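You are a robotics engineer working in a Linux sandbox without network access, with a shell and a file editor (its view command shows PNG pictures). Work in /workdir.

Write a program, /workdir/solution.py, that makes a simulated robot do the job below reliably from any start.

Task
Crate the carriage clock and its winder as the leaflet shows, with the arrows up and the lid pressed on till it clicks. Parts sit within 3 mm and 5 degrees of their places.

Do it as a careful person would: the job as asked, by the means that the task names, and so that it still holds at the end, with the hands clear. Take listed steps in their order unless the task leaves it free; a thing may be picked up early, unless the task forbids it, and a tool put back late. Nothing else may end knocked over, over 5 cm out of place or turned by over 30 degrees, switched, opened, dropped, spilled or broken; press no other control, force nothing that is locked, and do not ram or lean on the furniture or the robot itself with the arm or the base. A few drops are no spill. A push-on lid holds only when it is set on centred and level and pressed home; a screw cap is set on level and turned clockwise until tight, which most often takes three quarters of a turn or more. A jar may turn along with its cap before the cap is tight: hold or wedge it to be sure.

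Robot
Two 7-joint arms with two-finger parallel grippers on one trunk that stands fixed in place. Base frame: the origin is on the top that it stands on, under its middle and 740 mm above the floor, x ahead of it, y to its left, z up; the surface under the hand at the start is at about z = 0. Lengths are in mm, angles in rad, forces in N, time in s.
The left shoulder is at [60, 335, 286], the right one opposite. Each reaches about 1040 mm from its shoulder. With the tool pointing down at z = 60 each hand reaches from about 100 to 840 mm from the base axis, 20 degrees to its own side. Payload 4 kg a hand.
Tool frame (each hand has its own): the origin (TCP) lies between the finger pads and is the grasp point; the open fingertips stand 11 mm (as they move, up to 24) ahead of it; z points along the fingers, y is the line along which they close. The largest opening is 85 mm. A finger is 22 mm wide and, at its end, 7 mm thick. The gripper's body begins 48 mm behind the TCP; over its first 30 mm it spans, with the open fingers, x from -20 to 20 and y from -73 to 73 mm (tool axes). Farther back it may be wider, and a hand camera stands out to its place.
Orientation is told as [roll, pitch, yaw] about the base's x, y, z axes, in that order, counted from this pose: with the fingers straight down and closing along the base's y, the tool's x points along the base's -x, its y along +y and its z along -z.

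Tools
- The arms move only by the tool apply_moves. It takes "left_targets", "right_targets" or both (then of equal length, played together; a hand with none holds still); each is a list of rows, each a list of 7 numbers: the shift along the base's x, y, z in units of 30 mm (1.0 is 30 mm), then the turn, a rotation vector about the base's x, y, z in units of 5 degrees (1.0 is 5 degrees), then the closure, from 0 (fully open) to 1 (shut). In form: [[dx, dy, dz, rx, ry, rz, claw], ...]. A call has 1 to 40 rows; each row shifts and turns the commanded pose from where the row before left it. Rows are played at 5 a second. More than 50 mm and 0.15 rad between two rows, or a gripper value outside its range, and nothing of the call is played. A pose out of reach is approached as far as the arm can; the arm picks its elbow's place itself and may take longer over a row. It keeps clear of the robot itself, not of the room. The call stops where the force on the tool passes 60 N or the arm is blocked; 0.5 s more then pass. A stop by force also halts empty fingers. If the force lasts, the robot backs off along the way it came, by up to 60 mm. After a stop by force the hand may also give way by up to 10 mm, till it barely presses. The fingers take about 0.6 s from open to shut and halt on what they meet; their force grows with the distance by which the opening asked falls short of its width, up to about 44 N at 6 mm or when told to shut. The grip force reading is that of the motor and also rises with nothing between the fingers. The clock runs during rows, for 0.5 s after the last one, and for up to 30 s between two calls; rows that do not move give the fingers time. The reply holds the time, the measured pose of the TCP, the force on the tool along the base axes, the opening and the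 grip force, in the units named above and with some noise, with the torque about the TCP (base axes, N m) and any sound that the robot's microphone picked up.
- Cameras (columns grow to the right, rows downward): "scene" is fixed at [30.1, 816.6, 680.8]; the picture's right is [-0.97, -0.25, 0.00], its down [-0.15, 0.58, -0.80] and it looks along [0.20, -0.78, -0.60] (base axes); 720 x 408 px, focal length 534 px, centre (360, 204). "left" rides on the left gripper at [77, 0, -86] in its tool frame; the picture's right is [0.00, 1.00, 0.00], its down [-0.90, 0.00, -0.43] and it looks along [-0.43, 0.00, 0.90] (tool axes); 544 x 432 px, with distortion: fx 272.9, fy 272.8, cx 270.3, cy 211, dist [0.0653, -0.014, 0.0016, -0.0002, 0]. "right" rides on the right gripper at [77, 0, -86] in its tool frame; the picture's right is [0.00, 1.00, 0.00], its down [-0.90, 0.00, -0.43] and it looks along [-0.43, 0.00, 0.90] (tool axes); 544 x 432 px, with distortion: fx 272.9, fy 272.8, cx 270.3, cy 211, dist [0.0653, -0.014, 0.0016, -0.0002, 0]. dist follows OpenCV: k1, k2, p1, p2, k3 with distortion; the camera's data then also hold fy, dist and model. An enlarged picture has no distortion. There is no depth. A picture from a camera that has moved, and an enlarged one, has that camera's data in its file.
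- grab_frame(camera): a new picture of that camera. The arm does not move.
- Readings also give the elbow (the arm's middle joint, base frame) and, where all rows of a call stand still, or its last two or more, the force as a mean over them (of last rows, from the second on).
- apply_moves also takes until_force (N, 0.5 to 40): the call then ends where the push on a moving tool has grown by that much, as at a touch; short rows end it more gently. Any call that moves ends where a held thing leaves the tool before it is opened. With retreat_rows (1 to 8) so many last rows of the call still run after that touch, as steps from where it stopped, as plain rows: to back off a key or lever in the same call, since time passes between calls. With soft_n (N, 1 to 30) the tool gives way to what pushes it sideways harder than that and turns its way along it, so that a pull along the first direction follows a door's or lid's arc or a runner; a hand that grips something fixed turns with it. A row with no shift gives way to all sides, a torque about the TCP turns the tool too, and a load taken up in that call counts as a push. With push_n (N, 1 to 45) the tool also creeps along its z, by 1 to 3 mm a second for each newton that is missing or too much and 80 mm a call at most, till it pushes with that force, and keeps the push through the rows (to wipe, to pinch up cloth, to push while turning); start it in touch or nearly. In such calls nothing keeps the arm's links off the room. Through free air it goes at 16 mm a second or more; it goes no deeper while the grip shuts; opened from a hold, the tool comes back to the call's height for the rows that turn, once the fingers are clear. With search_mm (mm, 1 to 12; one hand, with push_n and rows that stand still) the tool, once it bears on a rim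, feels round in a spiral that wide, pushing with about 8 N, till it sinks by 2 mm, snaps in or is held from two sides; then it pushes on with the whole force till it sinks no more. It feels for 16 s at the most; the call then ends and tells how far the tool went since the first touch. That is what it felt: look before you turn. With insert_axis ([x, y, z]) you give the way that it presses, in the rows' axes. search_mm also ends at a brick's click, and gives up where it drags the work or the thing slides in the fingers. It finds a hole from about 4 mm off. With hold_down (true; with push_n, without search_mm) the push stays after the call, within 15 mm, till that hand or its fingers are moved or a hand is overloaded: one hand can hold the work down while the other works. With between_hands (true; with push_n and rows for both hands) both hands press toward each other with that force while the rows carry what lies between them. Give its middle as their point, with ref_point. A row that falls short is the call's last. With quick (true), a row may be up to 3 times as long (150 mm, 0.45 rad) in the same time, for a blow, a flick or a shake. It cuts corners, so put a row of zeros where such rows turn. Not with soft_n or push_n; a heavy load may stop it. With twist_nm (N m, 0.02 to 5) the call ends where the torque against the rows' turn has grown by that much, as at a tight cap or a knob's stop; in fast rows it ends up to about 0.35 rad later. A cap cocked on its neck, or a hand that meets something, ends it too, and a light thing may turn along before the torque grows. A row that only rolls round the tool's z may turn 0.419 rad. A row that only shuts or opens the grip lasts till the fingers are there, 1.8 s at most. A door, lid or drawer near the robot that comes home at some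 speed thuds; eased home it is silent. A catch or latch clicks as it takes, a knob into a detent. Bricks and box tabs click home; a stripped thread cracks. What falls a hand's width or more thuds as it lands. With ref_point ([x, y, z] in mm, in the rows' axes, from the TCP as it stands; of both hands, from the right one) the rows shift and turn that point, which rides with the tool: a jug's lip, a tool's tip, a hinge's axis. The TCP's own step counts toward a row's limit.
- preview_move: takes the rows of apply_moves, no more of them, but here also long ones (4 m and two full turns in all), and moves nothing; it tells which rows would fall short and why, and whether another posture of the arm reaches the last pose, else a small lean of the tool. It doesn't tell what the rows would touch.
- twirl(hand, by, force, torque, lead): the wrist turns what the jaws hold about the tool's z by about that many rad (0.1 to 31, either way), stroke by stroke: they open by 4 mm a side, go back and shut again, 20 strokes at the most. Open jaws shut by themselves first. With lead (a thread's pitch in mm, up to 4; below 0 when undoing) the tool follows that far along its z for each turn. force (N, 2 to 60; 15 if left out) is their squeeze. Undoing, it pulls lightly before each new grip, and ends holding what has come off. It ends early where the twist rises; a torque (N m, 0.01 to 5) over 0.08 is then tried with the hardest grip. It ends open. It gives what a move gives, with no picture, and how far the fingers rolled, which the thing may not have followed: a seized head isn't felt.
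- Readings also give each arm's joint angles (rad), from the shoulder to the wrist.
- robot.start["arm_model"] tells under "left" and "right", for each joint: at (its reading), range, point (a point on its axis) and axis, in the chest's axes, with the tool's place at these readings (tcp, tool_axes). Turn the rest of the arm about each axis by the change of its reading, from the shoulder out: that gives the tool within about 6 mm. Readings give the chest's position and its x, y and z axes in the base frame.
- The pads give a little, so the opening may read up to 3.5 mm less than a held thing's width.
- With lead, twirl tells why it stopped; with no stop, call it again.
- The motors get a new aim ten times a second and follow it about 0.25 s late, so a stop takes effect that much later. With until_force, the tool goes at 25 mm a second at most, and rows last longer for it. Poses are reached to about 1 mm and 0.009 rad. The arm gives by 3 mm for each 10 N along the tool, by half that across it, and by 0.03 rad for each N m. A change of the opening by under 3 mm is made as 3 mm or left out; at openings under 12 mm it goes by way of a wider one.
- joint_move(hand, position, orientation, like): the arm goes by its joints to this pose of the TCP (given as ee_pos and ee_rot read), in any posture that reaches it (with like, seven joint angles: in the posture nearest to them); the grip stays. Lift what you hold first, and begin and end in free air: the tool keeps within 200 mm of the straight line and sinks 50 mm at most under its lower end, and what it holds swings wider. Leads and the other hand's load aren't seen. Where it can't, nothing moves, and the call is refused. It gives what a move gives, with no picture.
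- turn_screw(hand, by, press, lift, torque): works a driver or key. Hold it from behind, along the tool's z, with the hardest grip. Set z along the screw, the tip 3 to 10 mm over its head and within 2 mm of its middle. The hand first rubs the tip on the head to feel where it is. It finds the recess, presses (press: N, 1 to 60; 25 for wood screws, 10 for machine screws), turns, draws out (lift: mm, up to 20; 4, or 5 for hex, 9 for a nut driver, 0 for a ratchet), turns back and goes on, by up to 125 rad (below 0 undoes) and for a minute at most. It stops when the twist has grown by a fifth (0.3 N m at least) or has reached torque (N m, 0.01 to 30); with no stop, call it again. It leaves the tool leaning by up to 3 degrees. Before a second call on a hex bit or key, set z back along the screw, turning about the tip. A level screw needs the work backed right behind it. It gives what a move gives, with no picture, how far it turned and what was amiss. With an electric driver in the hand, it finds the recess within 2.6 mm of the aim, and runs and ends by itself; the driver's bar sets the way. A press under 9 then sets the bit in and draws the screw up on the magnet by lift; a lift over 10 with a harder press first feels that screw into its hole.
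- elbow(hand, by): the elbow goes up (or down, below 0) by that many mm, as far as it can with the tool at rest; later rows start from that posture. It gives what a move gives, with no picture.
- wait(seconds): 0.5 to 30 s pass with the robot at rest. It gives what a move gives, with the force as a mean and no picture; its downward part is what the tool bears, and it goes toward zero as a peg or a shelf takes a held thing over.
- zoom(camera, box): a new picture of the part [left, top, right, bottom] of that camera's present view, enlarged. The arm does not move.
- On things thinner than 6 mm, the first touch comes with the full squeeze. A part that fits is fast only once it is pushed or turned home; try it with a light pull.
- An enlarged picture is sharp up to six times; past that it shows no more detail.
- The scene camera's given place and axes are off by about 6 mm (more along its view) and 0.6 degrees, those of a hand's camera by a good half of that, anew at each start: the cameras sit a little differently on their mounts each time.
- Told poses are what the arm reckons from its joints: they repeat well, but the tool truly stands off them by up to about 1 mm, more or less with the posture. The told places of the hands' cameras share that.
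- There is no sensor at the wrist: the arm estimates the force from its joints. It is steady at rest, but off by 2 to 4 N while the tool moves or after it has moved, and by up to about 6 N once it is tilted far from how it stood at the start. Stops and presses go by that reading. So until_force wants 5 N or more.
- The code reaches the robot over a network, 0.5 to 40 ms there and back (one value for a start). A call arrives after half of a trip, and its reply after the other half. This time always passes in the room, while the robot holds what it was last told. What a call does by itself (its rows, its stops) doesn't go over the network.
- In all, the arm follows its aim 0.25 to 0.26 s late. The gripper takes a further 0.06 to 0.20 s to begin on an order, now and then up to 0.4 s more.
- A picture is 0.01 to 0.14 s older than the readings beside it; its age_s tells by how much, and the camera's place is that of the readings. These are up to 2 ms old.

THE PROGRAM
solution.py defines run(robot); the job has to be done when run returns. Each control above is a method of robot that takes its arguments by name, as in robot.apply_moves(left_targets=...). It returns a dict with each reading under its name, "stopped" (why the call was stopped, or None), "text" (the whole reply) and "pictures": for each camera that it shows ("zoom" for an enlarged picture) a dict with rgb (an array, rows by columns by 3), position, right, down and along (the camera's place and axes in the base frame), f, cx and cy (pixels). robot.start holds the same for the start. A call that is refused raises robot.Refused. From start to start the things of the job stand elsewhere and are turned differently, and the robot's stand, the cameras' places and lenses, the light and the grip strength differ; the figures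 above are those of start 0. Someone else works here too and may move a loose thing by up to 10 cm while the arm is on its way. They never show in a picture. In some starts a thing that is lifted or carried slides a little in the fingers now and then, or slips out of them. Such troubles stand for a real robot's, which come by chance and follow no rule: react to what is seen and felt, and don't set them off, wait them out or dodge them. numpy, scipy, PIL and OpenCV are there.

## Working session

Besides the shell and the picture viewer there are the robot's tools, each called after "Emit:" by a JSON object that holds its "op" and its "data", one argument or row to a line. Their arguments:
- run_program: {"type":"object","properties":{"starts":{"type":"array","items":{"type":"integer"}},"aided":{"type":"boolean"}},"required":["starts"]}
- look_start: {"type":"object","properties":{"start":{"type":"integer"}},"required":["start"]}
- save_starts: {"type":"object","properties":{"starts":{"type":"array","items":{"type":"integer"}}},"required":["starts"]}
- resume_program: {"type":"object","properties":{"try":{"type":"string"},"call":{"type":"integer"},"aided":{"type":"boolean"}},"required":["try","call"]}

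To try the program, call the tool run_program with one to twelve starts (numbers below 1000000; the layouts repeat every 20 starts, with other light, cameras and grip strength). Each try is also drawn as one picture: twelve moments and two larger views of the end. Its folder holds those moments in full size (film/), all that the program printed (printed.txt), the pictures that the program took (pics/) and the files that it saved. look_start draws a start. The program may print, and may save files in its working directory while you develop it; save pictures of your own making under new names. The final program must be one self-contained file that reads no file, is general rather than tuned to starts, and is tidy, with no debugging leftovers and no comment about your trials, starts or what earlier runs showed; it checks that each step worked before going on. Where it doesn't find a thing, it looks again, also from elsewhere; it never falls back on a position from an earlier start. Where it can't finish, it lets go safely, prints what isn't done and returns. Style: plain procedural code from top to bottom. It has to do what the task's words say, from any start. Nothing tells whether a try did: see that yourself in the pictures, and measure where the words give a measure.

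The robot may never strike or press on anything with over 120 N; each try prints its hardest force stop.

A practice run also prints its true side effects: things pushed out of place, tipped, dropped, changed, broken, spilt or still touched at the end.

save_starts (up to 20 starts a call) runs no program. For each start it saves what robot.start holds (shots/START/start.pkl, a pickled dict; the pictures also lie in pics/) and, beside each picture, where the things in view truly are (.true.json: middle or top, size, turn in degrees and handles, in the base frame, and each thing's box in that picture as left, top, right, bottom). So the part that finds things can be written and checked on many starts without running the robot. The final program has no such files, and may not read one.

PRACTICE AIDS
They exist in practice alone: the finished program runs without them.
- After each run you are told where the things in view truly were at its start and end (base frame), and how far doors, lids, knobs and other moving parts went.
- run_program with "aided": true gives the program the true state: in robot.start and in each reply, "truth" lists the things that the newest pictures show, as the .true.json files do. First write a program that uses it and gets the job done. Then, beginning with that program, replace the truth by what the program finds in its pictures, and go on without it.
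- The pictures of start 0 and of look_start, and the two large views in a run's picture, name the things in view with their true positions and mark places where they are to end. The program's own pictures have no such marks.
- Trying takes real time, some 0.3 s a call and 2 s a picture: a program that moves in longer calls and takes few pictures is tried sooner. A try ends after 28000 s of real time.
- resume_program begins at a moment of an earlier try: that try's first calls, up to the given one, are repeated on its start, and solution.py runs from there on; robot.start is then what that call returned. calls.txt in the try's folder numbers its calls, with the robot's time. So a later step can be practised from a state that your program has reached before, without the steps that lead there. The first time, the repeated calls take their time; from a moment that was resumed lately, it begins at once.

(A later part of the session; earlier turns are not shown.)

View /workdir/dev/catA.png

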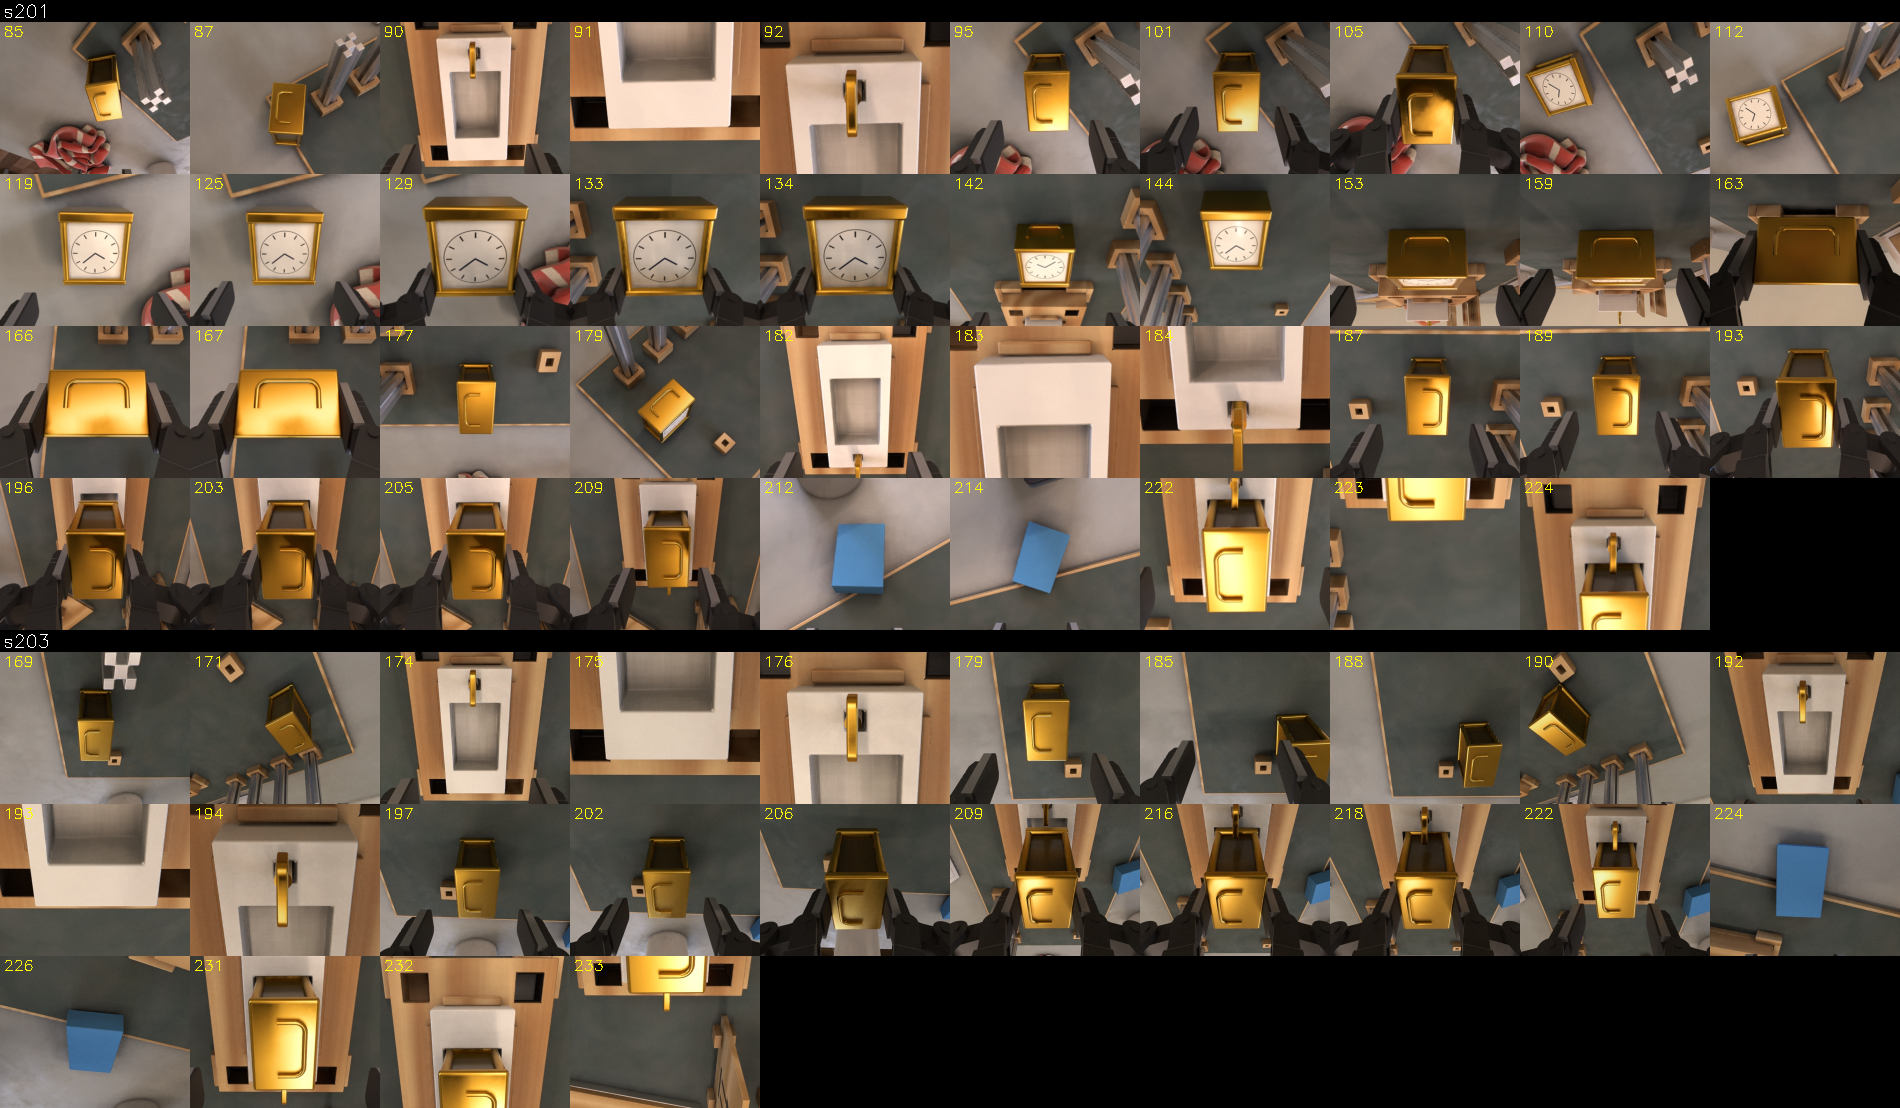

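View /workdir/dev/catB.png

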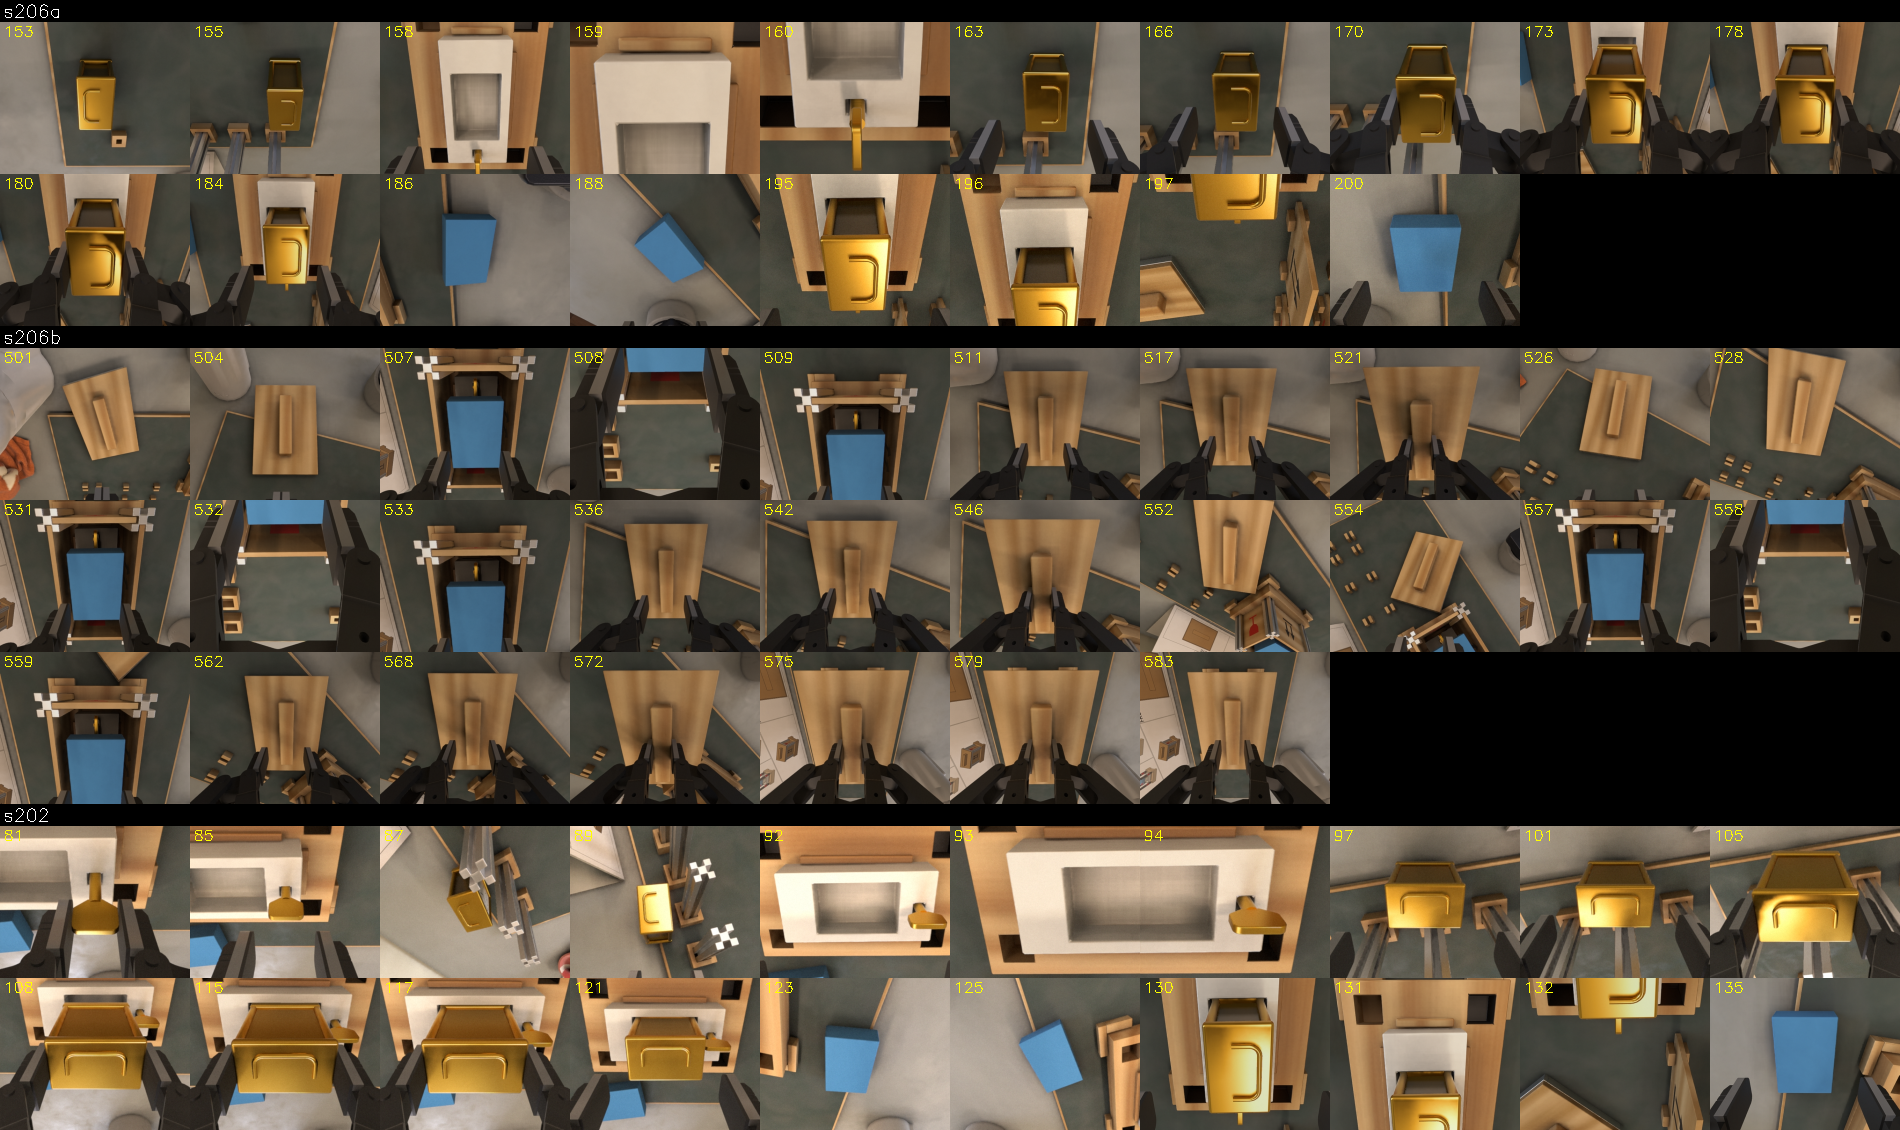

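View /workdir/dev/s207.png

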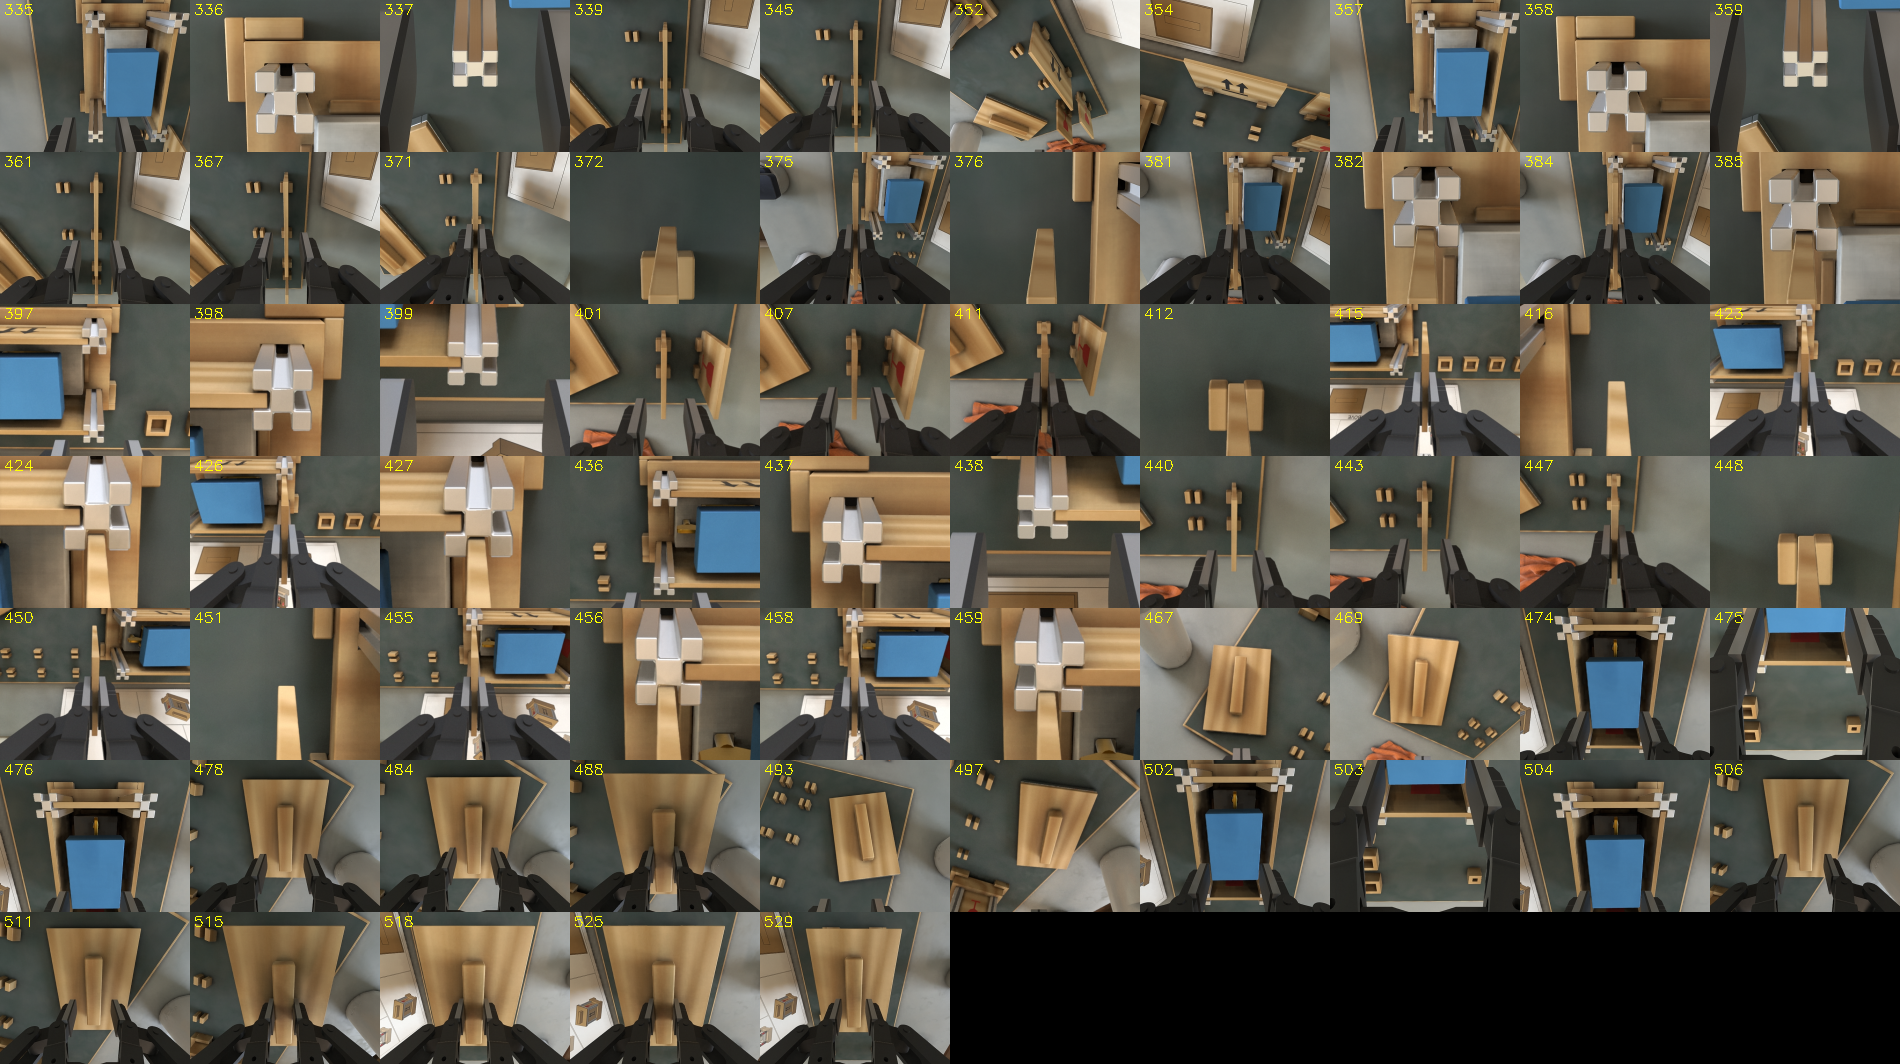

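```bash
cd /workdir; sed -n '338,352p;360,372p' runs/049_start207/calls.txt | tr '\n' ';'; echo; sed -n '515,526p' runs/049_start206/calls.txt | tr '\n' ';'; echo; cmp solution.py /tmp/core.py && cmp solution.py runs/049_start200/solution.py && echo same
```

```text
338 427.2 s joint_move;339 427.2 s zoom;340 428.3 s apply_moves;341 429.4 s apply_moves;342 430.6 s apply_moves;343 431.7 s apply_moves;344 432.8 s apply_moves;345 432.8 s zoom;346 435.1 s apply_moves;347 436.2 s apply_moves;348 437.7 s apply_moves;349 438.6 s apply_moves;350 439.9 s apply_moves;351 443.2 s joint_move;352 443.3 s zoom;360 454.7 s joint_move;361 454.7 s zoom;362 455.8 s apply_moves;363 457.0 s apply_moves;364 458.1 s apply_moves;365 459.2 s apply_moves;366 460.3 s apply_moves;367 460.3 s zoom;368 462.4 s apply_moves;369 463.6 s apply_moves;370 465.3 s apply_moves;371 465.3 s zoom;372 465.3 s zoom;
515 678.2 s apply_moves;516 679.3 s apply_moves;517 679.3 s zoom;518 681.4 s apply_moves;519 682.5 s apply_moves;520 684.2 s apply_moves;521 684.2 s zoom;522 685.5 s joint_move;523 686.4 s apply_moves;524 687.7 s apply_moves;525 690.6 s joint_move;526 690.6 s zoom;
same
```

Emit:
{"op": "run_program", "data": {
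  "starts": [212,213,214,215,216,217,218,219,221,226,227,223],
  "aided": false
}}

```text
start 212: the program ran to its end; ended at 634 s after 470 calls; force stops 0; side effects: none; picture: runs/050_start212/film.png
truly, at the start (base frame, mm): foam bed middle [329.0, 155.0, 29.0], turned 150.0 degrees; carriage clock middle [389.0, 397.0, 50.0], turned 5.0 degrees; clock winder middle [250.0, 325.0, 43.0], turned -90.0 degrees; foam cap middle [184.0, 188.0, 26.0], turned 16.0 degrees; corner post middle [435.0, 150.0, 78.0], turned -90.0 degrees; corner post middle [435.0, 215.0, 78.0], turned -90.0 degrees; corner post middle [435.0, 280.0, 78.0], turned -90.0 degrees; corner post middle [435.0, 345.0, 78.0], turned -90.0 degrees; long panel middle [450.0, -230.0, 61.0], turned -90.0 degrees; short panel middle [450.0, -375.0, 61.0], turned -90.0 degrees; long panel middle [395.0, -230.0, 61.0], turned -90.0 degrees; short panel middle [395.0, -375.0, 61.0], turned -90.0 degrees; crate lid middle [268.0, -306.0, 31.0], turned -168.0 degrees; orange t-shirt middle [321.0, -620.0, 32.0], its own corners (two of the hem, then the upper outer ends) [[236.0, -635.0, 2.0], [313.0, -617.0, 1.0], [369.0, -719.0, 1.0], [264.0, -547.0, 1.0]], the middle of its top edge [411.0, -648.0, 2.0], 20% lying open; crate base middle [335.0, -20.0, 37.0], turned -90.0 degrees; crate job board middle [335.0, -20.0, 15.0], turned -90.0 degrees
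truly, at the end (base frame, mm): foam bed middle [334.0, -19.0, 69.0], turned -90.0 degrees; carriage clock middle [334.0, -19.0, 100.0], turned -90.0 degrees; clock winder middle [334.0, -66.0, 89.0], turned -90.0 degrees; foam cap middle [334.0, -18.0, 135.0], turned -90.0 degrees; corner post middle [378.0, -92.0, 90.0], turned -90.0 degrees; corner post middle [378.0, 52.0, 90.0], turned -90.0 degrees; corner post middle [292.0, -92.0, 90.0], turned -90.0 degrees; corner post middle [292.0, 52.0, 90.0], turned -90.0 degrees; long panel middle [293.0, -20.0, 101.0], turned -90.0 degrees; short panel middle [334.0, -93.0, 101.0], turned 0.0 degrees; long panel middle [378.0, -20.0, 101.0], turned -90.0 degrees; crate lid middle [335.0, -20.0, 158.0], turned -90.0 degrees; orange t-shirt middle [321.0, -620.0, 32.0], its own corners (two of the hem, then the upper outer ends) [[236.0, -635.0, 2.0], [313.0, -617.0, 1.0], [369.0, -719.0, 1.0], [264.0, -547.0, 1.0]], the middle of its top edge [411.0, -648.0, 2.0], 20% lying open; towel middle [322.0, 636.0, 21.0], its own corners [[286.0, 609.0, 3.0], [371.0, 531.0, 3.0], [350.0, 793.0, 5.0], [188.0, 637.0, 4.0]], 30% lying open
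The clock is crated and the lid is on.

start 213: the program ran to its end; ended at 656 s after 474 calls; force stops 0; side effects: none; picture: runs/050_start213/film.png
truly, at the start (base frame, mm): foam bed middle [459.0, 39.0, 29.0], turned 89.0 degrees; carriage clock middle [388.0, 240.0, 50.0], turned 90.0 degrees; clock winder middle [250.0, 325.0, 43.0], turned -90.0 degrees; foam cap middle [160.0, -2.0, 20.0], turned 91.0 degrees; corner post middle [435.0, 150.0, 78.0], turned -90.0 degrees; corner post middle [435.0, 215.0, 78.0], turned -90.0 degrees; corner post middle [435.0, 280.0, 78.0], turned -90.0 degrees; corner post middle [435.0, 345.0, 78.0], turned -90.0 degrees; long panel middle [450.0, -230.0, 61.0], turned -90.0 degrees; short panel middle [450.0, -375.0, 61.0], turned -90.0 degrees; long panel middle [395.0, -230.0, 61.0], turned -90.0 degrees; short panel middle [395.0, -375.0, 61.0], turned -90.0 degrees; crate lid middle [257.0, -328.0, 31.0], turned -42.0 degrees; crate leaflet middle [615.0, -20.0, 133.0], turned -90.0 degrees; crate base middle [335.0, -20.0, 37.0], turned -90.0 degrees; crate job board middle [335.0, -20.0, 15.0], turned -90.0 degrees
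truly, at the end (base frame, mm): foam bed middle [335.0, -20.0, 69.0], turned -90.0 degrees; carriage clock middle [336.0, -20.0, 100.0], turned -90.0 degrees; corner post middle [378.0, -92.0, 90.0], turned -90.0 degrees; corner post middle [378.0, 52.0, 90.0], turned -90.0 degrees; corner post middle [292.0, -92.0, 90.0], turned 180.0 degrees; corner post middle [292.0, 52.0, 90.0], turned 180.0 degrees; long panel middle [292.0, -19.0, 101.0], turned -90.0 degrees; long panel middle [378.0, -21.0, 101.0], turned -90.0 degrees; crate lid middle [335.0, -20.0, 158.0], turned -90.0 degrees; orange t-shirt middle [321.0, -620.0, 32.0], its own corners (two of the hem, then the upper outer ends) [[236.0, -635.0, 2.0], [313.0, -617.0, 1.0], [369.0, -719.0, 1.0], [264.0, -547.0, 1.0]], the middle of its top edge [411.0, -648.0, 2.0], 20% lying open; towel middle [322.0, 636.0, 21.0], its own corners [[286.0, 609.0, 3.0], [371.0, 531.0, 3.0], [350.0, 793.0, 5.0], [188.0, 637.0, 4.0]], 30% lying open
The clock is crated and the lid is on.

start 214: the program ran to its end; ended at 741 s after 530 calls; force stops 0; side effects: none; picture: runs/050_start214/film.png
truly, at the start (base frame, mm): foam bed middle [327.0, 207.0, 29.0], turned 0.0 degrees; carriage clock middle [548.0, 304.0, 20.0], turned 77.0 degrees; clock winder middle [250.0, 325.0, 43.0], turned -90.0 degrees; foam cap middle [190.0, 130.0, 26.0], turned -70.0 degrees; corner post middle [435.0, 150.0, 78.0], turned -90.0 degrees; corner post middle [435.0, 215.0, 78.0], turned -90.0 degrees; corner post middle [435.0, 280.0, 78.0], turned -90.0 degrees; corner post middle [435.0, 345.0, 78.0], turned -90.0 degrees; long panel middle [450.0, -230.0, 61.0], turned -90.0 degrees; short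 panel middle [450.0, -375.0, 61.0], turned -90.0 degrees; long panel middle [395.0, -230.0, 61.0], turned -90.0 degrees; short panel middle [395.0, -375.0, 61.0], turned -90.0 degrees; crate lid middle [231.0, -350.0, 31.0], turned -16.0 degrees; crate leaflet middle [608.0, 33.0, 133.0], turned -91.0 degrees; crate base middle [335.0, -20.0, 37.0], turned -90.0 degrees; crate job board middle [335.0, -20.0, 15.0], turned -90.0 degrees
truly, at the end (base frame, mm): foam bed middle [334.0, -20.0, 69.0], turned -90.0 degrees; carriage clock middle [334.0, -19.0, 100.0], turned -90.0 degrees; corner post middle [378.0, -92.0, 90.0], turned -90.0 degrees; corner post middle [378.0, 52.0, 90.0], turned -91.0 degrees; corner post middle [292.0, -92.0, 90.0], turned -90.0 degrees; corner post middle [292.0, 52.0, 90.0], turned -90.0 degrees; long panel middle [292.0, -20.0, 101.0], turned -90.0 degrees; crate lid middle [335.0, -20.0, 158.0], turned 90.0 degrees; orange t-shirt middle [321.0, -620.0, 32.0], its own corners (two of the hem, then the upper outer ends) [[236.0, -635.0, 2.0], [313.0, -617.0, 1.0], [369.0, -719.0, 1.0], [264.0, -547.0, 1.0]], the middle of its top edge [411.0, -648.0, 2.0], 20% lying open; towel middle [322.0, 636.0, 21.0], its own corners [[286.0, 609.0, 3.0], [371.0, 531.0, 3.0], [350.0, 793.0, 5.0], [188.0, 637.0, 4.0]], 30% lying open
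The clock is crated and the lid is on.

start 215: the program ran to its end; ended at 605 s after 474 calls; force stops 0; side effects: none; picture: runs/050_start215/film.png
truly, at the start (base frame, mm): foam bed middle [340.0, -110.0, 29.0], turned -90.0 degrees; carriage clock middle [305.0, 4.0, 50.0], turned 21.0 degrees; clock winder middle [250.0, 25.0, 43.0], turned -90.0 degrees; foam cap middle [142.0, -122.0, 19.0], turned 175.0 degrees; corner post middle [435.0, -150.0, 78.0], turned -90.0 degrees; corner post middle [435.0, -85.0, 78.0], turned -90.0 degrees; corner post middle [435.0, -20.0, 78.0], turned -90.0 degrees; corner post middle [435.0, 45.0, 78.0], turned -90.0 degrees; long panel middle [450.0, -530.0, 61.0], turned -90.0 degrees; short panel middle [450.0, -675.0, 61.0], turned -90.0 degrees; long panel middle [395.0, -530.0, 61.0], turned -90.0 degrees; short panel middle [395.0, -675.0, 61.0], turned -90.0 degrees; crate lid middle [195.0, -577.0, 31.0], turned 75.0 degrees; crate base middle [335.0, -320.0, 37.0], turned -90.0 degrees; crate job board middle [335.0, -320.0, 15.0], turned -90.0 degrees; crate leaflet middle [606.0, -300.0, 133.0], turned -89.0 degrees
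truly, at the end (base frame, mm): foam bed middle [336.0, -320.0, 69.0], turned -90.0 degrees; carriage clock middle [336.0, -321.0, 100.0], turned -89.0 degrees; clock winder middle [337.0, -367.0, 89.0], turned -90.0 degrees; corner post middle [378.0, -392.0, 90.0], turned -90.0 degrees; corner post middle [378.0, -248.0, 90.0], turned -90.0 degrees; corner post middle [292.0, -392.0, 90.0], turned -180.0 degrees; corner post middle [292.0, -248.0, 90.0], turned -90.0 degrees; long panel middle [292.0, -320.0, 101.0], turned -90.0 degrees; short panel middle [336.0, -248.0, 101.0], turned 0.0 degrees; crate lid middle [335.0, -320.0, 158.0], turned 90.0 degrees; towel middle [322.0, 336.0, 21.0], its own corners [[286.0, 309.0, 3.0], [372.0, 231.0, 3.0], [351.0, 492.0, 5.0], [188.0, 337.0, 4.0]], 30% lying open; crate base middle [335.0, -320.0, 37.0], turned -90.0 degrees; crate job board middle [335.0, -320.0, 15.0], turned -90.0 degrees
The clock is crated and the lid is on.

start 216: the program ran to its end; ended at 625 s after 471 calls; force stops 0; side effects: none; picture: runs/050_start216/film.png
truly, at the start (base frame, mm): foam bed middle [314.0, 161.0, 29.0], turned -17.0 degrees; carriage clock middle [487.0, 286.0, 50.0], turned -112.0 degrees; clock winder middle [250.0, 325.0, 43.0], turned -90.0 degrees; foam cap middle [185.0, -97.0, 26.0], turned -155.0 degrees; corner post middle [435.0, 150.0, 78.0], turned -90.0 degrees; corner post middle [435.0, 215.0, 78.0], turned -90.0 degrees; corner post middle [435.0, 280.0, 78.0], turned -90.0 degrees; corner post middle [435.0, 345.0, 78.0], turned -90.0 degrees; long panel middle [450.0, -230.0, 61.0], turned -90.0 degrees; short panel middle [450.0, -375.0, 61.0], turned -90.0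 degrees; long panel middle [395.0, -230.0, 61.0], turned -90.0 degrees; short panel middle [395.0, -375.0, 61.0], turned -90.0 degrees; crate lid middle [230.0, -304.0, 31.0], turned 175.0 degrees; crate leaflet middle [613.0, -1.0, 133.0], turned -90.0 degrees; crate base middle [335.0, -20.0, 37.0], turned -90.0 degrees; crate job board middle [335.0, -20.0, 15.0], turned -90.0 degrees
truly, at the end (base frame, mm): foam bed middle [335.0, -20.0, 69.0], turned -90.0 degrees; carriage clock middle [335.0, -21.0, 100.0], turned -90.0 degrees; corner post middle [378.0, -92.0, 90.0], turned -90.0 degrees; corner post middle [378.0, 52.0, 90.0], turned -89.0 degrees; corner post middle [292.0, -92.0, 90.0], turned 180.0 degrees; corner post middle [292.0, 52.0, 90.0], turned 180.0 degrees; long panel middle [292.0, -20.0, 101.0], turned -90.0 degrees; long panel middle [379.0, -21.0, 101.0], turned -90.0 degrees; short panel middle [334.0, 52.0, 101.0], turned 0.0 degrees; crate lid middle [335.0, -20.0, 158.0], turned -90.0 degrees; orange t-shirt middle [321.0, -621.0, 32.0], its own corners (two of the hem, then the upper outer ends) [[236.0, -635.0, 2.0], [313.0, -617.0, 1.0], [369.0, -719.0, 1.0], [264.0, -547.0, 1.0]], the middle of its top edge [411.0, -649.0, 2.0], 20% lying open
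The clock is crated and the lid is on.

start 217: the program ran to its end; ended at 665 s after 515 calls; force stops 0; side effects: none; picture: runs/050_start217/film.png
truly, at the start (base frame, mm): foam bed middle [340.0, 290.0, 29.0], turned -90.0 degrees; carriage clock middle [385.0, 484.0, 50.0], turned -97.0 degrees; clock winder middle [250.0, 425.0, 43.0], turned -90.0 degrees; foam cap middle [175.0, 257.0, 24.0], turned -180.0 degrees; corner post middle [435.0, 250.0, 78.0], turned -90.0 degrees; corner post middle [435.0, 315.0, 78.0], turned -90.0 degrees; corner post middle [435.0, 380.0, 78.0], turned -90.0 degrees; corner post middle [435.0, 445.0, 78.0], turned -90.0 degrees; long panel middle [450.0, -130.0, 61.0], turned -90.0 degrees; short panel middle [450.0, -275.0, 61.0], turned -90.0 degrees; long panel middle [395.0, -130.0, 61.0], turned -90.0 degrees; short panel middle [395.0, -275.0, 61.0], turned -90.0 degrees; crate lid middle [279.0, -300.0, 31.0], turned -104.0 degrees; crate leaflet middle [616.0, 60.0, 133.0], turned -90.0 degrees; crate base middle [335.0, 80.0, 37.0], turned -90.0 degrees; crate job board middle [335.0, 80.0, 15.0], turned -90.0 degrees
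truly, at the end (base frame, mm): foam bed middle [335.0, 80.0, 69.0], turned -90.0 degrees; carriage clock middle [336.0, 80.0, 100.0], turned -90.0 degrees; clock winder middle [336.0, 32.0, 89.0], turned -90.0 degrees; foam cap middle [336.0, 79.0, 135.0], turned 90.0 degrees; corner post middle [378.0, 8.0, 90.0], turned -90.0 degrees; corner post middle [378.0, 152.0, 90.0], turned -90.0 degrees; corner post middle [292.0, 8.0, 90.0], turned 180.0 degrees; corner post middle [292.0, 152.0, 90.0], turned 180.0 degrees; long panel middle [292.0, 79.0, 101.0], turned -90.0 degrees; long panel middle [378.0, 79.0, 101.0], turned -90.0 degrees; short panel middle [335.0, 152.0, 101.0], turned 0.0 degrees; crate lid middle [335.0, 80.0, 158.0], turned -90.0 degrees; orange t-shirt middle [321.0, -521.0, 32.0], its own corners (two of the hem, then the upper outer ends) [[236.0, -535.0, 2.0], [313.0, -517.0, 1.0], [369.0, -619.0, 1.0], [264.0, -447.0, 1.0]], the middle of its top edge [411.0, -549.0, 2.0], 20% lying open; towel middle [322.0, 736.0, 21.0], its own corners [[286.0, 709.0, 3.0], [372.0, 631.0, 3.0], [351.0, 892.0, 5.0], [188.0, 737.0, 4.0]], 30% lying open
The clock is crated and the lid is on.

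start 218: the program ran to its end; ended at 742 s after 559 calls; force stops 0; side effects: none; picture: runs/050_start218/film.png
truly, at the start (base frame, mm): foam bed middle [340.0, 390.0, 29.0], turned -90.0 degrees; carriage clock middle [434.0, 681.0, 20.0], turned -154.0 degrees; clock winder middle [250.0, 525.0, 43.0], turned -90.0 degrees; foam cap middle [212.0, 239.0, 26.0], turned -111.0 degrees; corner post middle [435.0, 350.0, 78.0], turned -90.0 degrees; corner post middle [435.0, 415.0, 78.0], turned -90.0 degrees; corner post middle [435.0, 480.0, 78.0], turned -90.0 degrees; corner post middle [435.0, 545.0, 78.0], turned -90.0 degrees; long panel middle [450.0, -30.0, 61.0], turned -90.0 degrees; short panel middle [450.0, -175.0, 61.0], turned -90.0 degrees; long panel middle [395.0, -30.0, 61.0], turned -90.0 degrees; short panel middle [395.0, -175.0, 61.0], turned -90.0 degrees; crate lid middle [213.0, -148.0, 31.0], turned -46.0 degrees; crate base middle [335.0, 180.0, 37.0], turned -90.0 degrees; crate job board middle [335.0, 180.0, 15.0], turned -90.0 degrees; crate leaflet middle [613.0, 168.0, 133.0], turned -89.0 degrees
truly, at the end (base frame, mm): foam bed middle [335.0, 180.0, 69.0], turned -89.0 degrees; carriage clock middle [336.0, 179.0, 100.0], turned -89.0 degrees; clock winder middle [336.0, 133.0, 89.0], turned 90.0 degrees; foam cap middle [337.0, 180.0, 135.0], turned -90.0 degrees; corner post middle [378.0, 108.0, 90.0], turned -180.0 degrees; corner post middle [378.0, 252.0, 90.0], turned -90.0 degrees; corner post middle [292.0, 108.0, 90.0], turned -180.0 degrees; corner post middle [292.0, 252.0, 90.0], turned -180.0 degrees; long panel middle [292.0, 181.0, 101.0], turned -90.0 degrees; short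 panel middle [335.0, 252.0, 101.0], turned 0.0 degrees; crate lid middle [335.0, 180.0, 158.0], turned -90.0 degrees; orange t-shirt middle [321.0, -420.0, 32.0], its own corners (two of the hem, then the upper outer ends) [[236.0, -435.0, 2.0], [313.0, -417.0, 1.0], [369.0, -519.0, 1.0], [264.0, -347.0, 1.0]], the middle of its top edge [411.0, -448.0, 2.0], 20% lying open; towel middle [322.0, 836.0, 21.0], its own corners [[286.0, 809.0, 3.0], [371.0, 731.0, 3.0], [350.0, 993.0, 5.0], [188.0, 837.0, 4.0]], 30% lying open
The clock is crated and the lid is on.

start 219: the program ran to its end; ended at 665 s after 492 calls; force stops 0; side effects: none; picture: runs/050_start219/film.png
truly, at the start (base frame, mm): foam bed middle [262.0, 233.0, 29.0], turned 29.0 degrees; carriage clock middle [466.0, 467.0, 43.0], turned -175.0 degrees; clock winder middle [200.0, 375.0, 43.0], turned -90.0 degrees; foam cap middle [103.0, 198.0, 21.0], turned 138.0 degrees; corner post middle [385.0, 200.0, 78.0], turned -90.0 degrees; corner post middle [385.0, 265.0, 78.0], turned -90.0 degrees; corner post middle [385.0, 330.0, 78.0], turned -90.0 degrees; corner post middle [385.0, 395.0, 78.0], turned -90.0 degrees; long panel middle [400.0, -180.0, 61.0], turned -90.0 degrees; short panel middle [400.0, -325.0, 61.0], turned -90.0 degrees; long panel middle [345.0, -180.0, 61.0], turned -90.0 degrees; short panel middle [345.0, -325.0, 61.0], turned -90.0 degrees; crate lid middle [204.0, -279.0, 31.0], turned 106.0 degrees; crate base middle [285.0, 30.0, 37.0], turned -90.0 degrees; crate leaflet middle [562.0, 24.0, 133.0], turned -89.0 degrees; crate job board middle [285.0, 30.0, 15.0], turned -90.0 degrees
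truly, at the end (base frame, mm): foam bed middle [285.0, 31.0, 69.0], turned -90.0 degrees; carriage clock middle [285.0, 31.0, 100.0], turned -90.0 degrees; corner post middle [328.0, -42.0, 90.0], turned -90.0 degrees; corner post middle [328.0, 102.0, 90.0], turned -90.0 degrees; corner post middle [242.0, -42.0, 90.0], turned -90.0 degrees; corner post middle [242.0, 102.0, 90.0], turned 179.0 degrees; long panel middle [242.0, 30.0, 101.0], turned -90.0 degrees; crate lid middle [285.0, 30.0, 158.0], turned 90.0 degrees; orange t-shirt middle [271.0, -571.0, 32.0], its own corners (two of the hem, then the upper outer ends) [[186.0, -585.0, 2.0], [263.0, -567.0, 1.0], [319.0, -669.0, 1.0], [214.0, -497.0, 1.0]], the middle of its top edge [361.0, -599.0, 2.0], 20% lying open; towel middle [272.0, 686.0, 21.0], its own corners [[236.0, 659.0, 3.0], [322.0, 581.0, 3.0], [301.0, 842.0, 5.0], [138.0, 687.0, 4.0]], 30% lying open
The clock is crated and the lid is on.

start 221: the program ran to its end; ended at 672 s after 494 calls; force stops 0; side effects: none; picture: runs/050_start221/film.png
truly, at the start (base frame, mm): foam bed middle [306.0, -12.0, 29.0], turned -125.0 degrees; carriage clock middle [431.0, 213.0, 50.0], turned -34.0 degrees; clock winder middle [250.0, 125.0, 43.0], turned -90.0 degrees; foam cap middle [148.0, -35.0, 20.0], turned -34.0 degrees; corner post middle [435.0, -50.0, 78.0], turned -90.0 degrees; corner post middle [435.0, 15.0, 78.0], turned -90.0 degrees; corner post middle [435.0, 80.0, 78.0], turned -90.0 degrees; corner post middle [435.0, 145.0, 78.0], turned -90.0 degrees; long panel middle [450.0, -430.0, 61.0], turned -90.0 degrees; short panel middle [450.0, -575.0, 61.0], turned -90.0 degrees; long panel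 middle [395.0, -430.0, 61.0], turned -90.0 degrees; short panel middle [395.0, -575.0, 61.0], turned -90.0 degrees; crate lid middle [218.0, -487.0, 31.0], turned 48.0 degrees; crate base middle [335.0, -220.0, 37.0], turned -90.0 degrees; crate job board middle [335.0, -220.0, 15.0], turned -90.0 degrees; crate leaflet middle [614.0, -219.0, 133.0], turned -89.0 degrees
truly, at the end (base frame, mm): foam bed middle [336.0, -220.0, 69.0], turned -90.0 degrees; carriage clock middle [336.0, -221.0, 100.0], turned -89.0 degrees; clock winder middle [336.0, -267.0, 89.0], turned 90.0 degrees; corner post middle [378.0, -292.0, 90.0], turned 180.0 degrees; corner post middle [378.0, -147.0, 90.0], turned -180.0 degrees; corner post middle [292.0, -292.0, 90.0], turned 180.0 degrees; corner post middle [292.0, -148.0, 90.0], turned -90.0 degrees; long panel middle [293.0, -220.0, 101.0], turned -90.0 degrees; short panel middle [336.0, -292.0, 101.0], turned -180.0 degrees; crate lid middle [335.0, -220.0, 158.0], turned 90.0 degrees; towel middle [322.0, 436.0, 21.0], its own corners [[286.0, 409.0, 3.0], [371.0, 331.0, 3.0], [350.0, 593.0, 5.0], [188.0, 437.0, 4.0]], 30% lying open; orange t-shirt middle [321.0, -820.0, 32.0], its own corners (two of the hem, then the upper outer ends) [[236.0, -835.0, 2.0], [313.0, -817.0, 1.0], [369.0, -919.0, 1.0], [264.0, -747.0, 1.0]], the middle of its top edge [411.0, -848.0, 2.0], 20% lying open
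The clock is crated and the lid is on.

start 226: the program ran to its end; ended at 768 s after 560 calls; force stops 0; side effects: none; picture: runs/050_start226/film.png
truly, at the start (base frame, mm): foam bed middle [305.0, 332.0, 29.0], turned -88.0 degrees; carriage clock middle [255.0, 629.0, 20.0], turned -155.0 degrees; clock winder middle [200.0, 475.0, 43.0], turned -90.0 degrees; foam cap middle [109.0, 111.0, 20.0], turned 85.0 degrees; corner post middle [385.0, 300.0, 78.0], turned -90.0 degrees; corner post middle [385.0, 365.0, 78.0], turned -90.0 degrees; corner post middle [385.0, 430.0, 78.0], turned -90.0 degrees; corner post middle [385.0, 495.0, 78.0], turned -90.0 degrees; long panel middle [400.0, -80.0, 61.0], turned -90.0 degrees; short panel middle [400.0, -225.0, 61.0], turned -90.0 degrees; long panel middle [345.0, -80.0, 61.0], turned -90.0 degrees; short panel middle [345.0, -225.0, 61.0], turned -90.0 degrees; crate lid middle [141.0, -185.0, 31.0], turned -165.0 degrees; crate base middle [285.0, 130.0, 37.0], turned -90.0 degrees; crate leaflet middle [556.0, 143.0, 133.0], turned -91.0 degrees; crate job board middle [285.0, 130.0, 15.0], turned -90.0 degrees
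truly, at the end (base frame, mm): foam bed middle [286.0, 130.0, 69.0], turned -90.0 degrees; carriage clock middle [286.0, 129.0, 100.0], turned -90.0 degrees; corner post middle [328.0, 58.0, 90.0], turned -90.0 degrees; corner post middle [328.0, 202.0, 90.0], turned -90.0 degrees; corner post middle [242.0, 58.0, 90.0], turned 180.0 degrees; corner post middle [242.0, 202.0, 90.0], turned -89.0 degrees; long panel middle [242.0, 130.0, 101.0], turned -90.0 degrees; crate lid middle [285.0, 130.0, 158.0], turned -90.0 degrees; orange t-shirt middle [271.0, -471.0, 32.0], its own corners (two of the hem, then the upper outer ends) [[186.0, -485.0, 2.0], [263.0, -467.0, 1.0], [319.0, -569.0, 1.0], [214.0, -397.0, 1.0]], the middle of its top edge [361.0, -499.0, 2.0], 20% lying open; towel middle [273.0, 786.0, 21.0], its own corners [[236.0, 759.0, 3.0], [322.0, 681.0, 3.0], [301.0, 942.0, 5.0], [138.0, 787.0, 4.0]], 30% lying open
The clock is crated and the lid is on.

start 227: the program ran to its end; ended at 660 s after 503 calls; force stops 0; side effects: none; picture: runs/050_start227/film.png
truly, at the start (base frame, mm): foam bed middle [369.0, 201.0, 29.0], turned -77.0 degrees; carriage clock middle [311.0, 323.0, 50.0], turned -17.0 degrees; clock winder middle [250.0, 325.0, 43.0], turned -90.0 degrees; foam cap middle [172.0, 28.0, 23.0], turned -90.0 degrees; corner post middle [435.0, 150.0, 78.0], turned -90.0 degrees; corner post middle [435.0, 215.0, 78.0], turned -90.0 degrees; corner post middle [435.0, 280.0, 78.0], turned -90.0 degrees; corner post middle [435.0, 345.0, 78.0], turned -90.0 degrees; long panel middle [450.0, -230.0, 61.0], turned -90.0 degrees; short panel middle [450.0, -375.0, 61.0], turned -90.0 degrees; long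 panel middle [395.0, -230.0, 61.0], turned -90.0 degrees; short panel middle [395.0, -375.0, 61.0], turned -90.0 degrees; crate lid middle [239.0, -342.0, 31.0], turned 115.0 degrees; crate leaflet middle [611.0, -15.0, 133.0], turned -90.0 degrees; crate base middle [335.0, -20.0, 37.0], turned -90.0 degrees; crate job board middle [335.0, -20.0, 15.0], turned -90.0 degrees
truly, at the end (base frame, mm): foam bed middle [334.0, -20.0, 69.0], turned -90.0 degrees; carriage clock middle [334.0, -20.0, 100.0], turned -90.0 degrees; clock winder middle [334.0, -67.0, 89.0], turned -91.0 degrees; foam cap middle [335.0, -21.0, 147.0], turned -90.0 degrees; corner post middle [435.0, 150.0, 78.0], turned -90.0 degrees; corner post middle [435.0, 215.0, 78.0], turned -90.0 degrees; corner post middle [435.0, 280.0, 78.0], turned -90.0 degrees; corner post middle [435.0, 345.0, 78.0], turned -90.0 degrees; long panel middle [450.0, -230.0, 61.0], turned -90.0 degrees; short panel middle [450.0, -375.0, 61.0], turned -90.0 degrees; long panel middle [395.0, -230.0, 61.0], turned -90.0 degrees; short panel middle [395.0, -375.0, 61.0], turned -90.0 degrees; crate lid middle [239.0, -342.0, 31.0], turned 115.0 degrees; orange t-shirt middle [321.0, -620.0, 32.0], its own corners (two of the hem, then the upper outer ends) [[236.0, -635.0, 2.0], [313.0, -617.0, 1.0], [369.0, -719.0, 1.0], [264.0, -547.0, 1.0]], the middle of its top edge [411.0, -648.0, 2.0], 20% lying open; towel middle [322.0, 636.0, 21.0], its own corners [[286.0, 609.0, 3.0], [371.0, 531.0, 3.0], [350.0, 793.0, 5.0], [188.0, 637.0, 4.0]], 30% lying open
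Not done, not in place: foam cap, post 1, post 2, post 3, post 4, far panel, near panel, left panel, right panel, lid

start 223: the program ran to its end; ended at 195 s after 112 calls; force stops 0; side effects: none; picture: runs/050_start223/film.png
truly, at the start (base frame, mm): foam bed middle [340.0, 240.0, 29.0], turned -90.0 degrees; carriage clock middle [551.0, 387.0, 20.0], turned -100.0 degrees; clock winder middle [250.0, 375.0, 43.0], turned -90.0 degrees; foam cap middle [164.0, 136.0, 22.0], turned -169.0 degrees; corner post middle [435.0, 200.0, 78.0], turned -90.0 degrees; corner post middle [435.0, 265.0, 78.0], turned -90.0 degrees; corner post middle [435.0, 330.0, 78.0], turned -90.0 degrees; corner post middle [435.0, 395.0, 78.0], turned -90.0 degrees; long panel middle [450.0, -180.0, 61.0], turned -90.0 degrees; short panel middle [450.0, -325.0, 61.0], turned -90.0 degrees; long panel middle [395.0, -180.0, 61.0], turned -90.0 degrees; short panel middle [395.0, -325.0, 61.0], turned -90.0 degrees; crate lid middle [278.0, -278.0, 31.0], turned 165.0 degrees; crate base middle [335.0, 30.0, 37.0], turned -90.0 degrees; crate job board middle [335.0, 30.0, 15.0], turned -90.0 degrees; crate leaflet middle [616.0, -52.0, 133.0], turned -90.0 degrees
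truly, at the end (base frame, mm): foam bed middle [336.0, 30.0, 69.0], turned -90.0 degrees; carriage clock middle [551.0, 387.0, 20.0], turned -100.0 degrees; clock winder middle [333.0, 165.0, 17.0], turned -31.0 degrees; foam cap middle [163.0, 136.0, 22.0], turned -169.0 degrees; corner post middle [435.0, 200.0, 78.0], turned -90.0 degrees; corner post middle [435.0, 265.0, 78.0], turned -90.0 degrees; corner post middle [435.0, 330.0, 78.0], turned -90.0 degrees; corner post middle [435.0, 395.0, 78.0], turned -90.0 degrees; long panel middle [450.0, -180.0, 61.0], turned -90.0 degrees; long panel middle [395.0, -180.0, 61.0], turned -90.0 degrees; crate lid middle [278.0, -278.0, 31.0], turned 165.0 degrees; orange t-shirt middle [321.0, -570.0, 32.0], its own corners (two of the hem, then the upper outer ends) [[236.0, -585.0, 2.0], [313.0, -567.0, 1.0], [369.0, -669.0, 1.0], [264.0, -497.0, 1.0]], the middle of its top edge [411.0, -598.0, 2.0], 20% lying open
Not done, not in place: winder, clock, foam cap, post 1, post 2, post 3, post 4, far panel, near panel, left panel, right panel, lid
```

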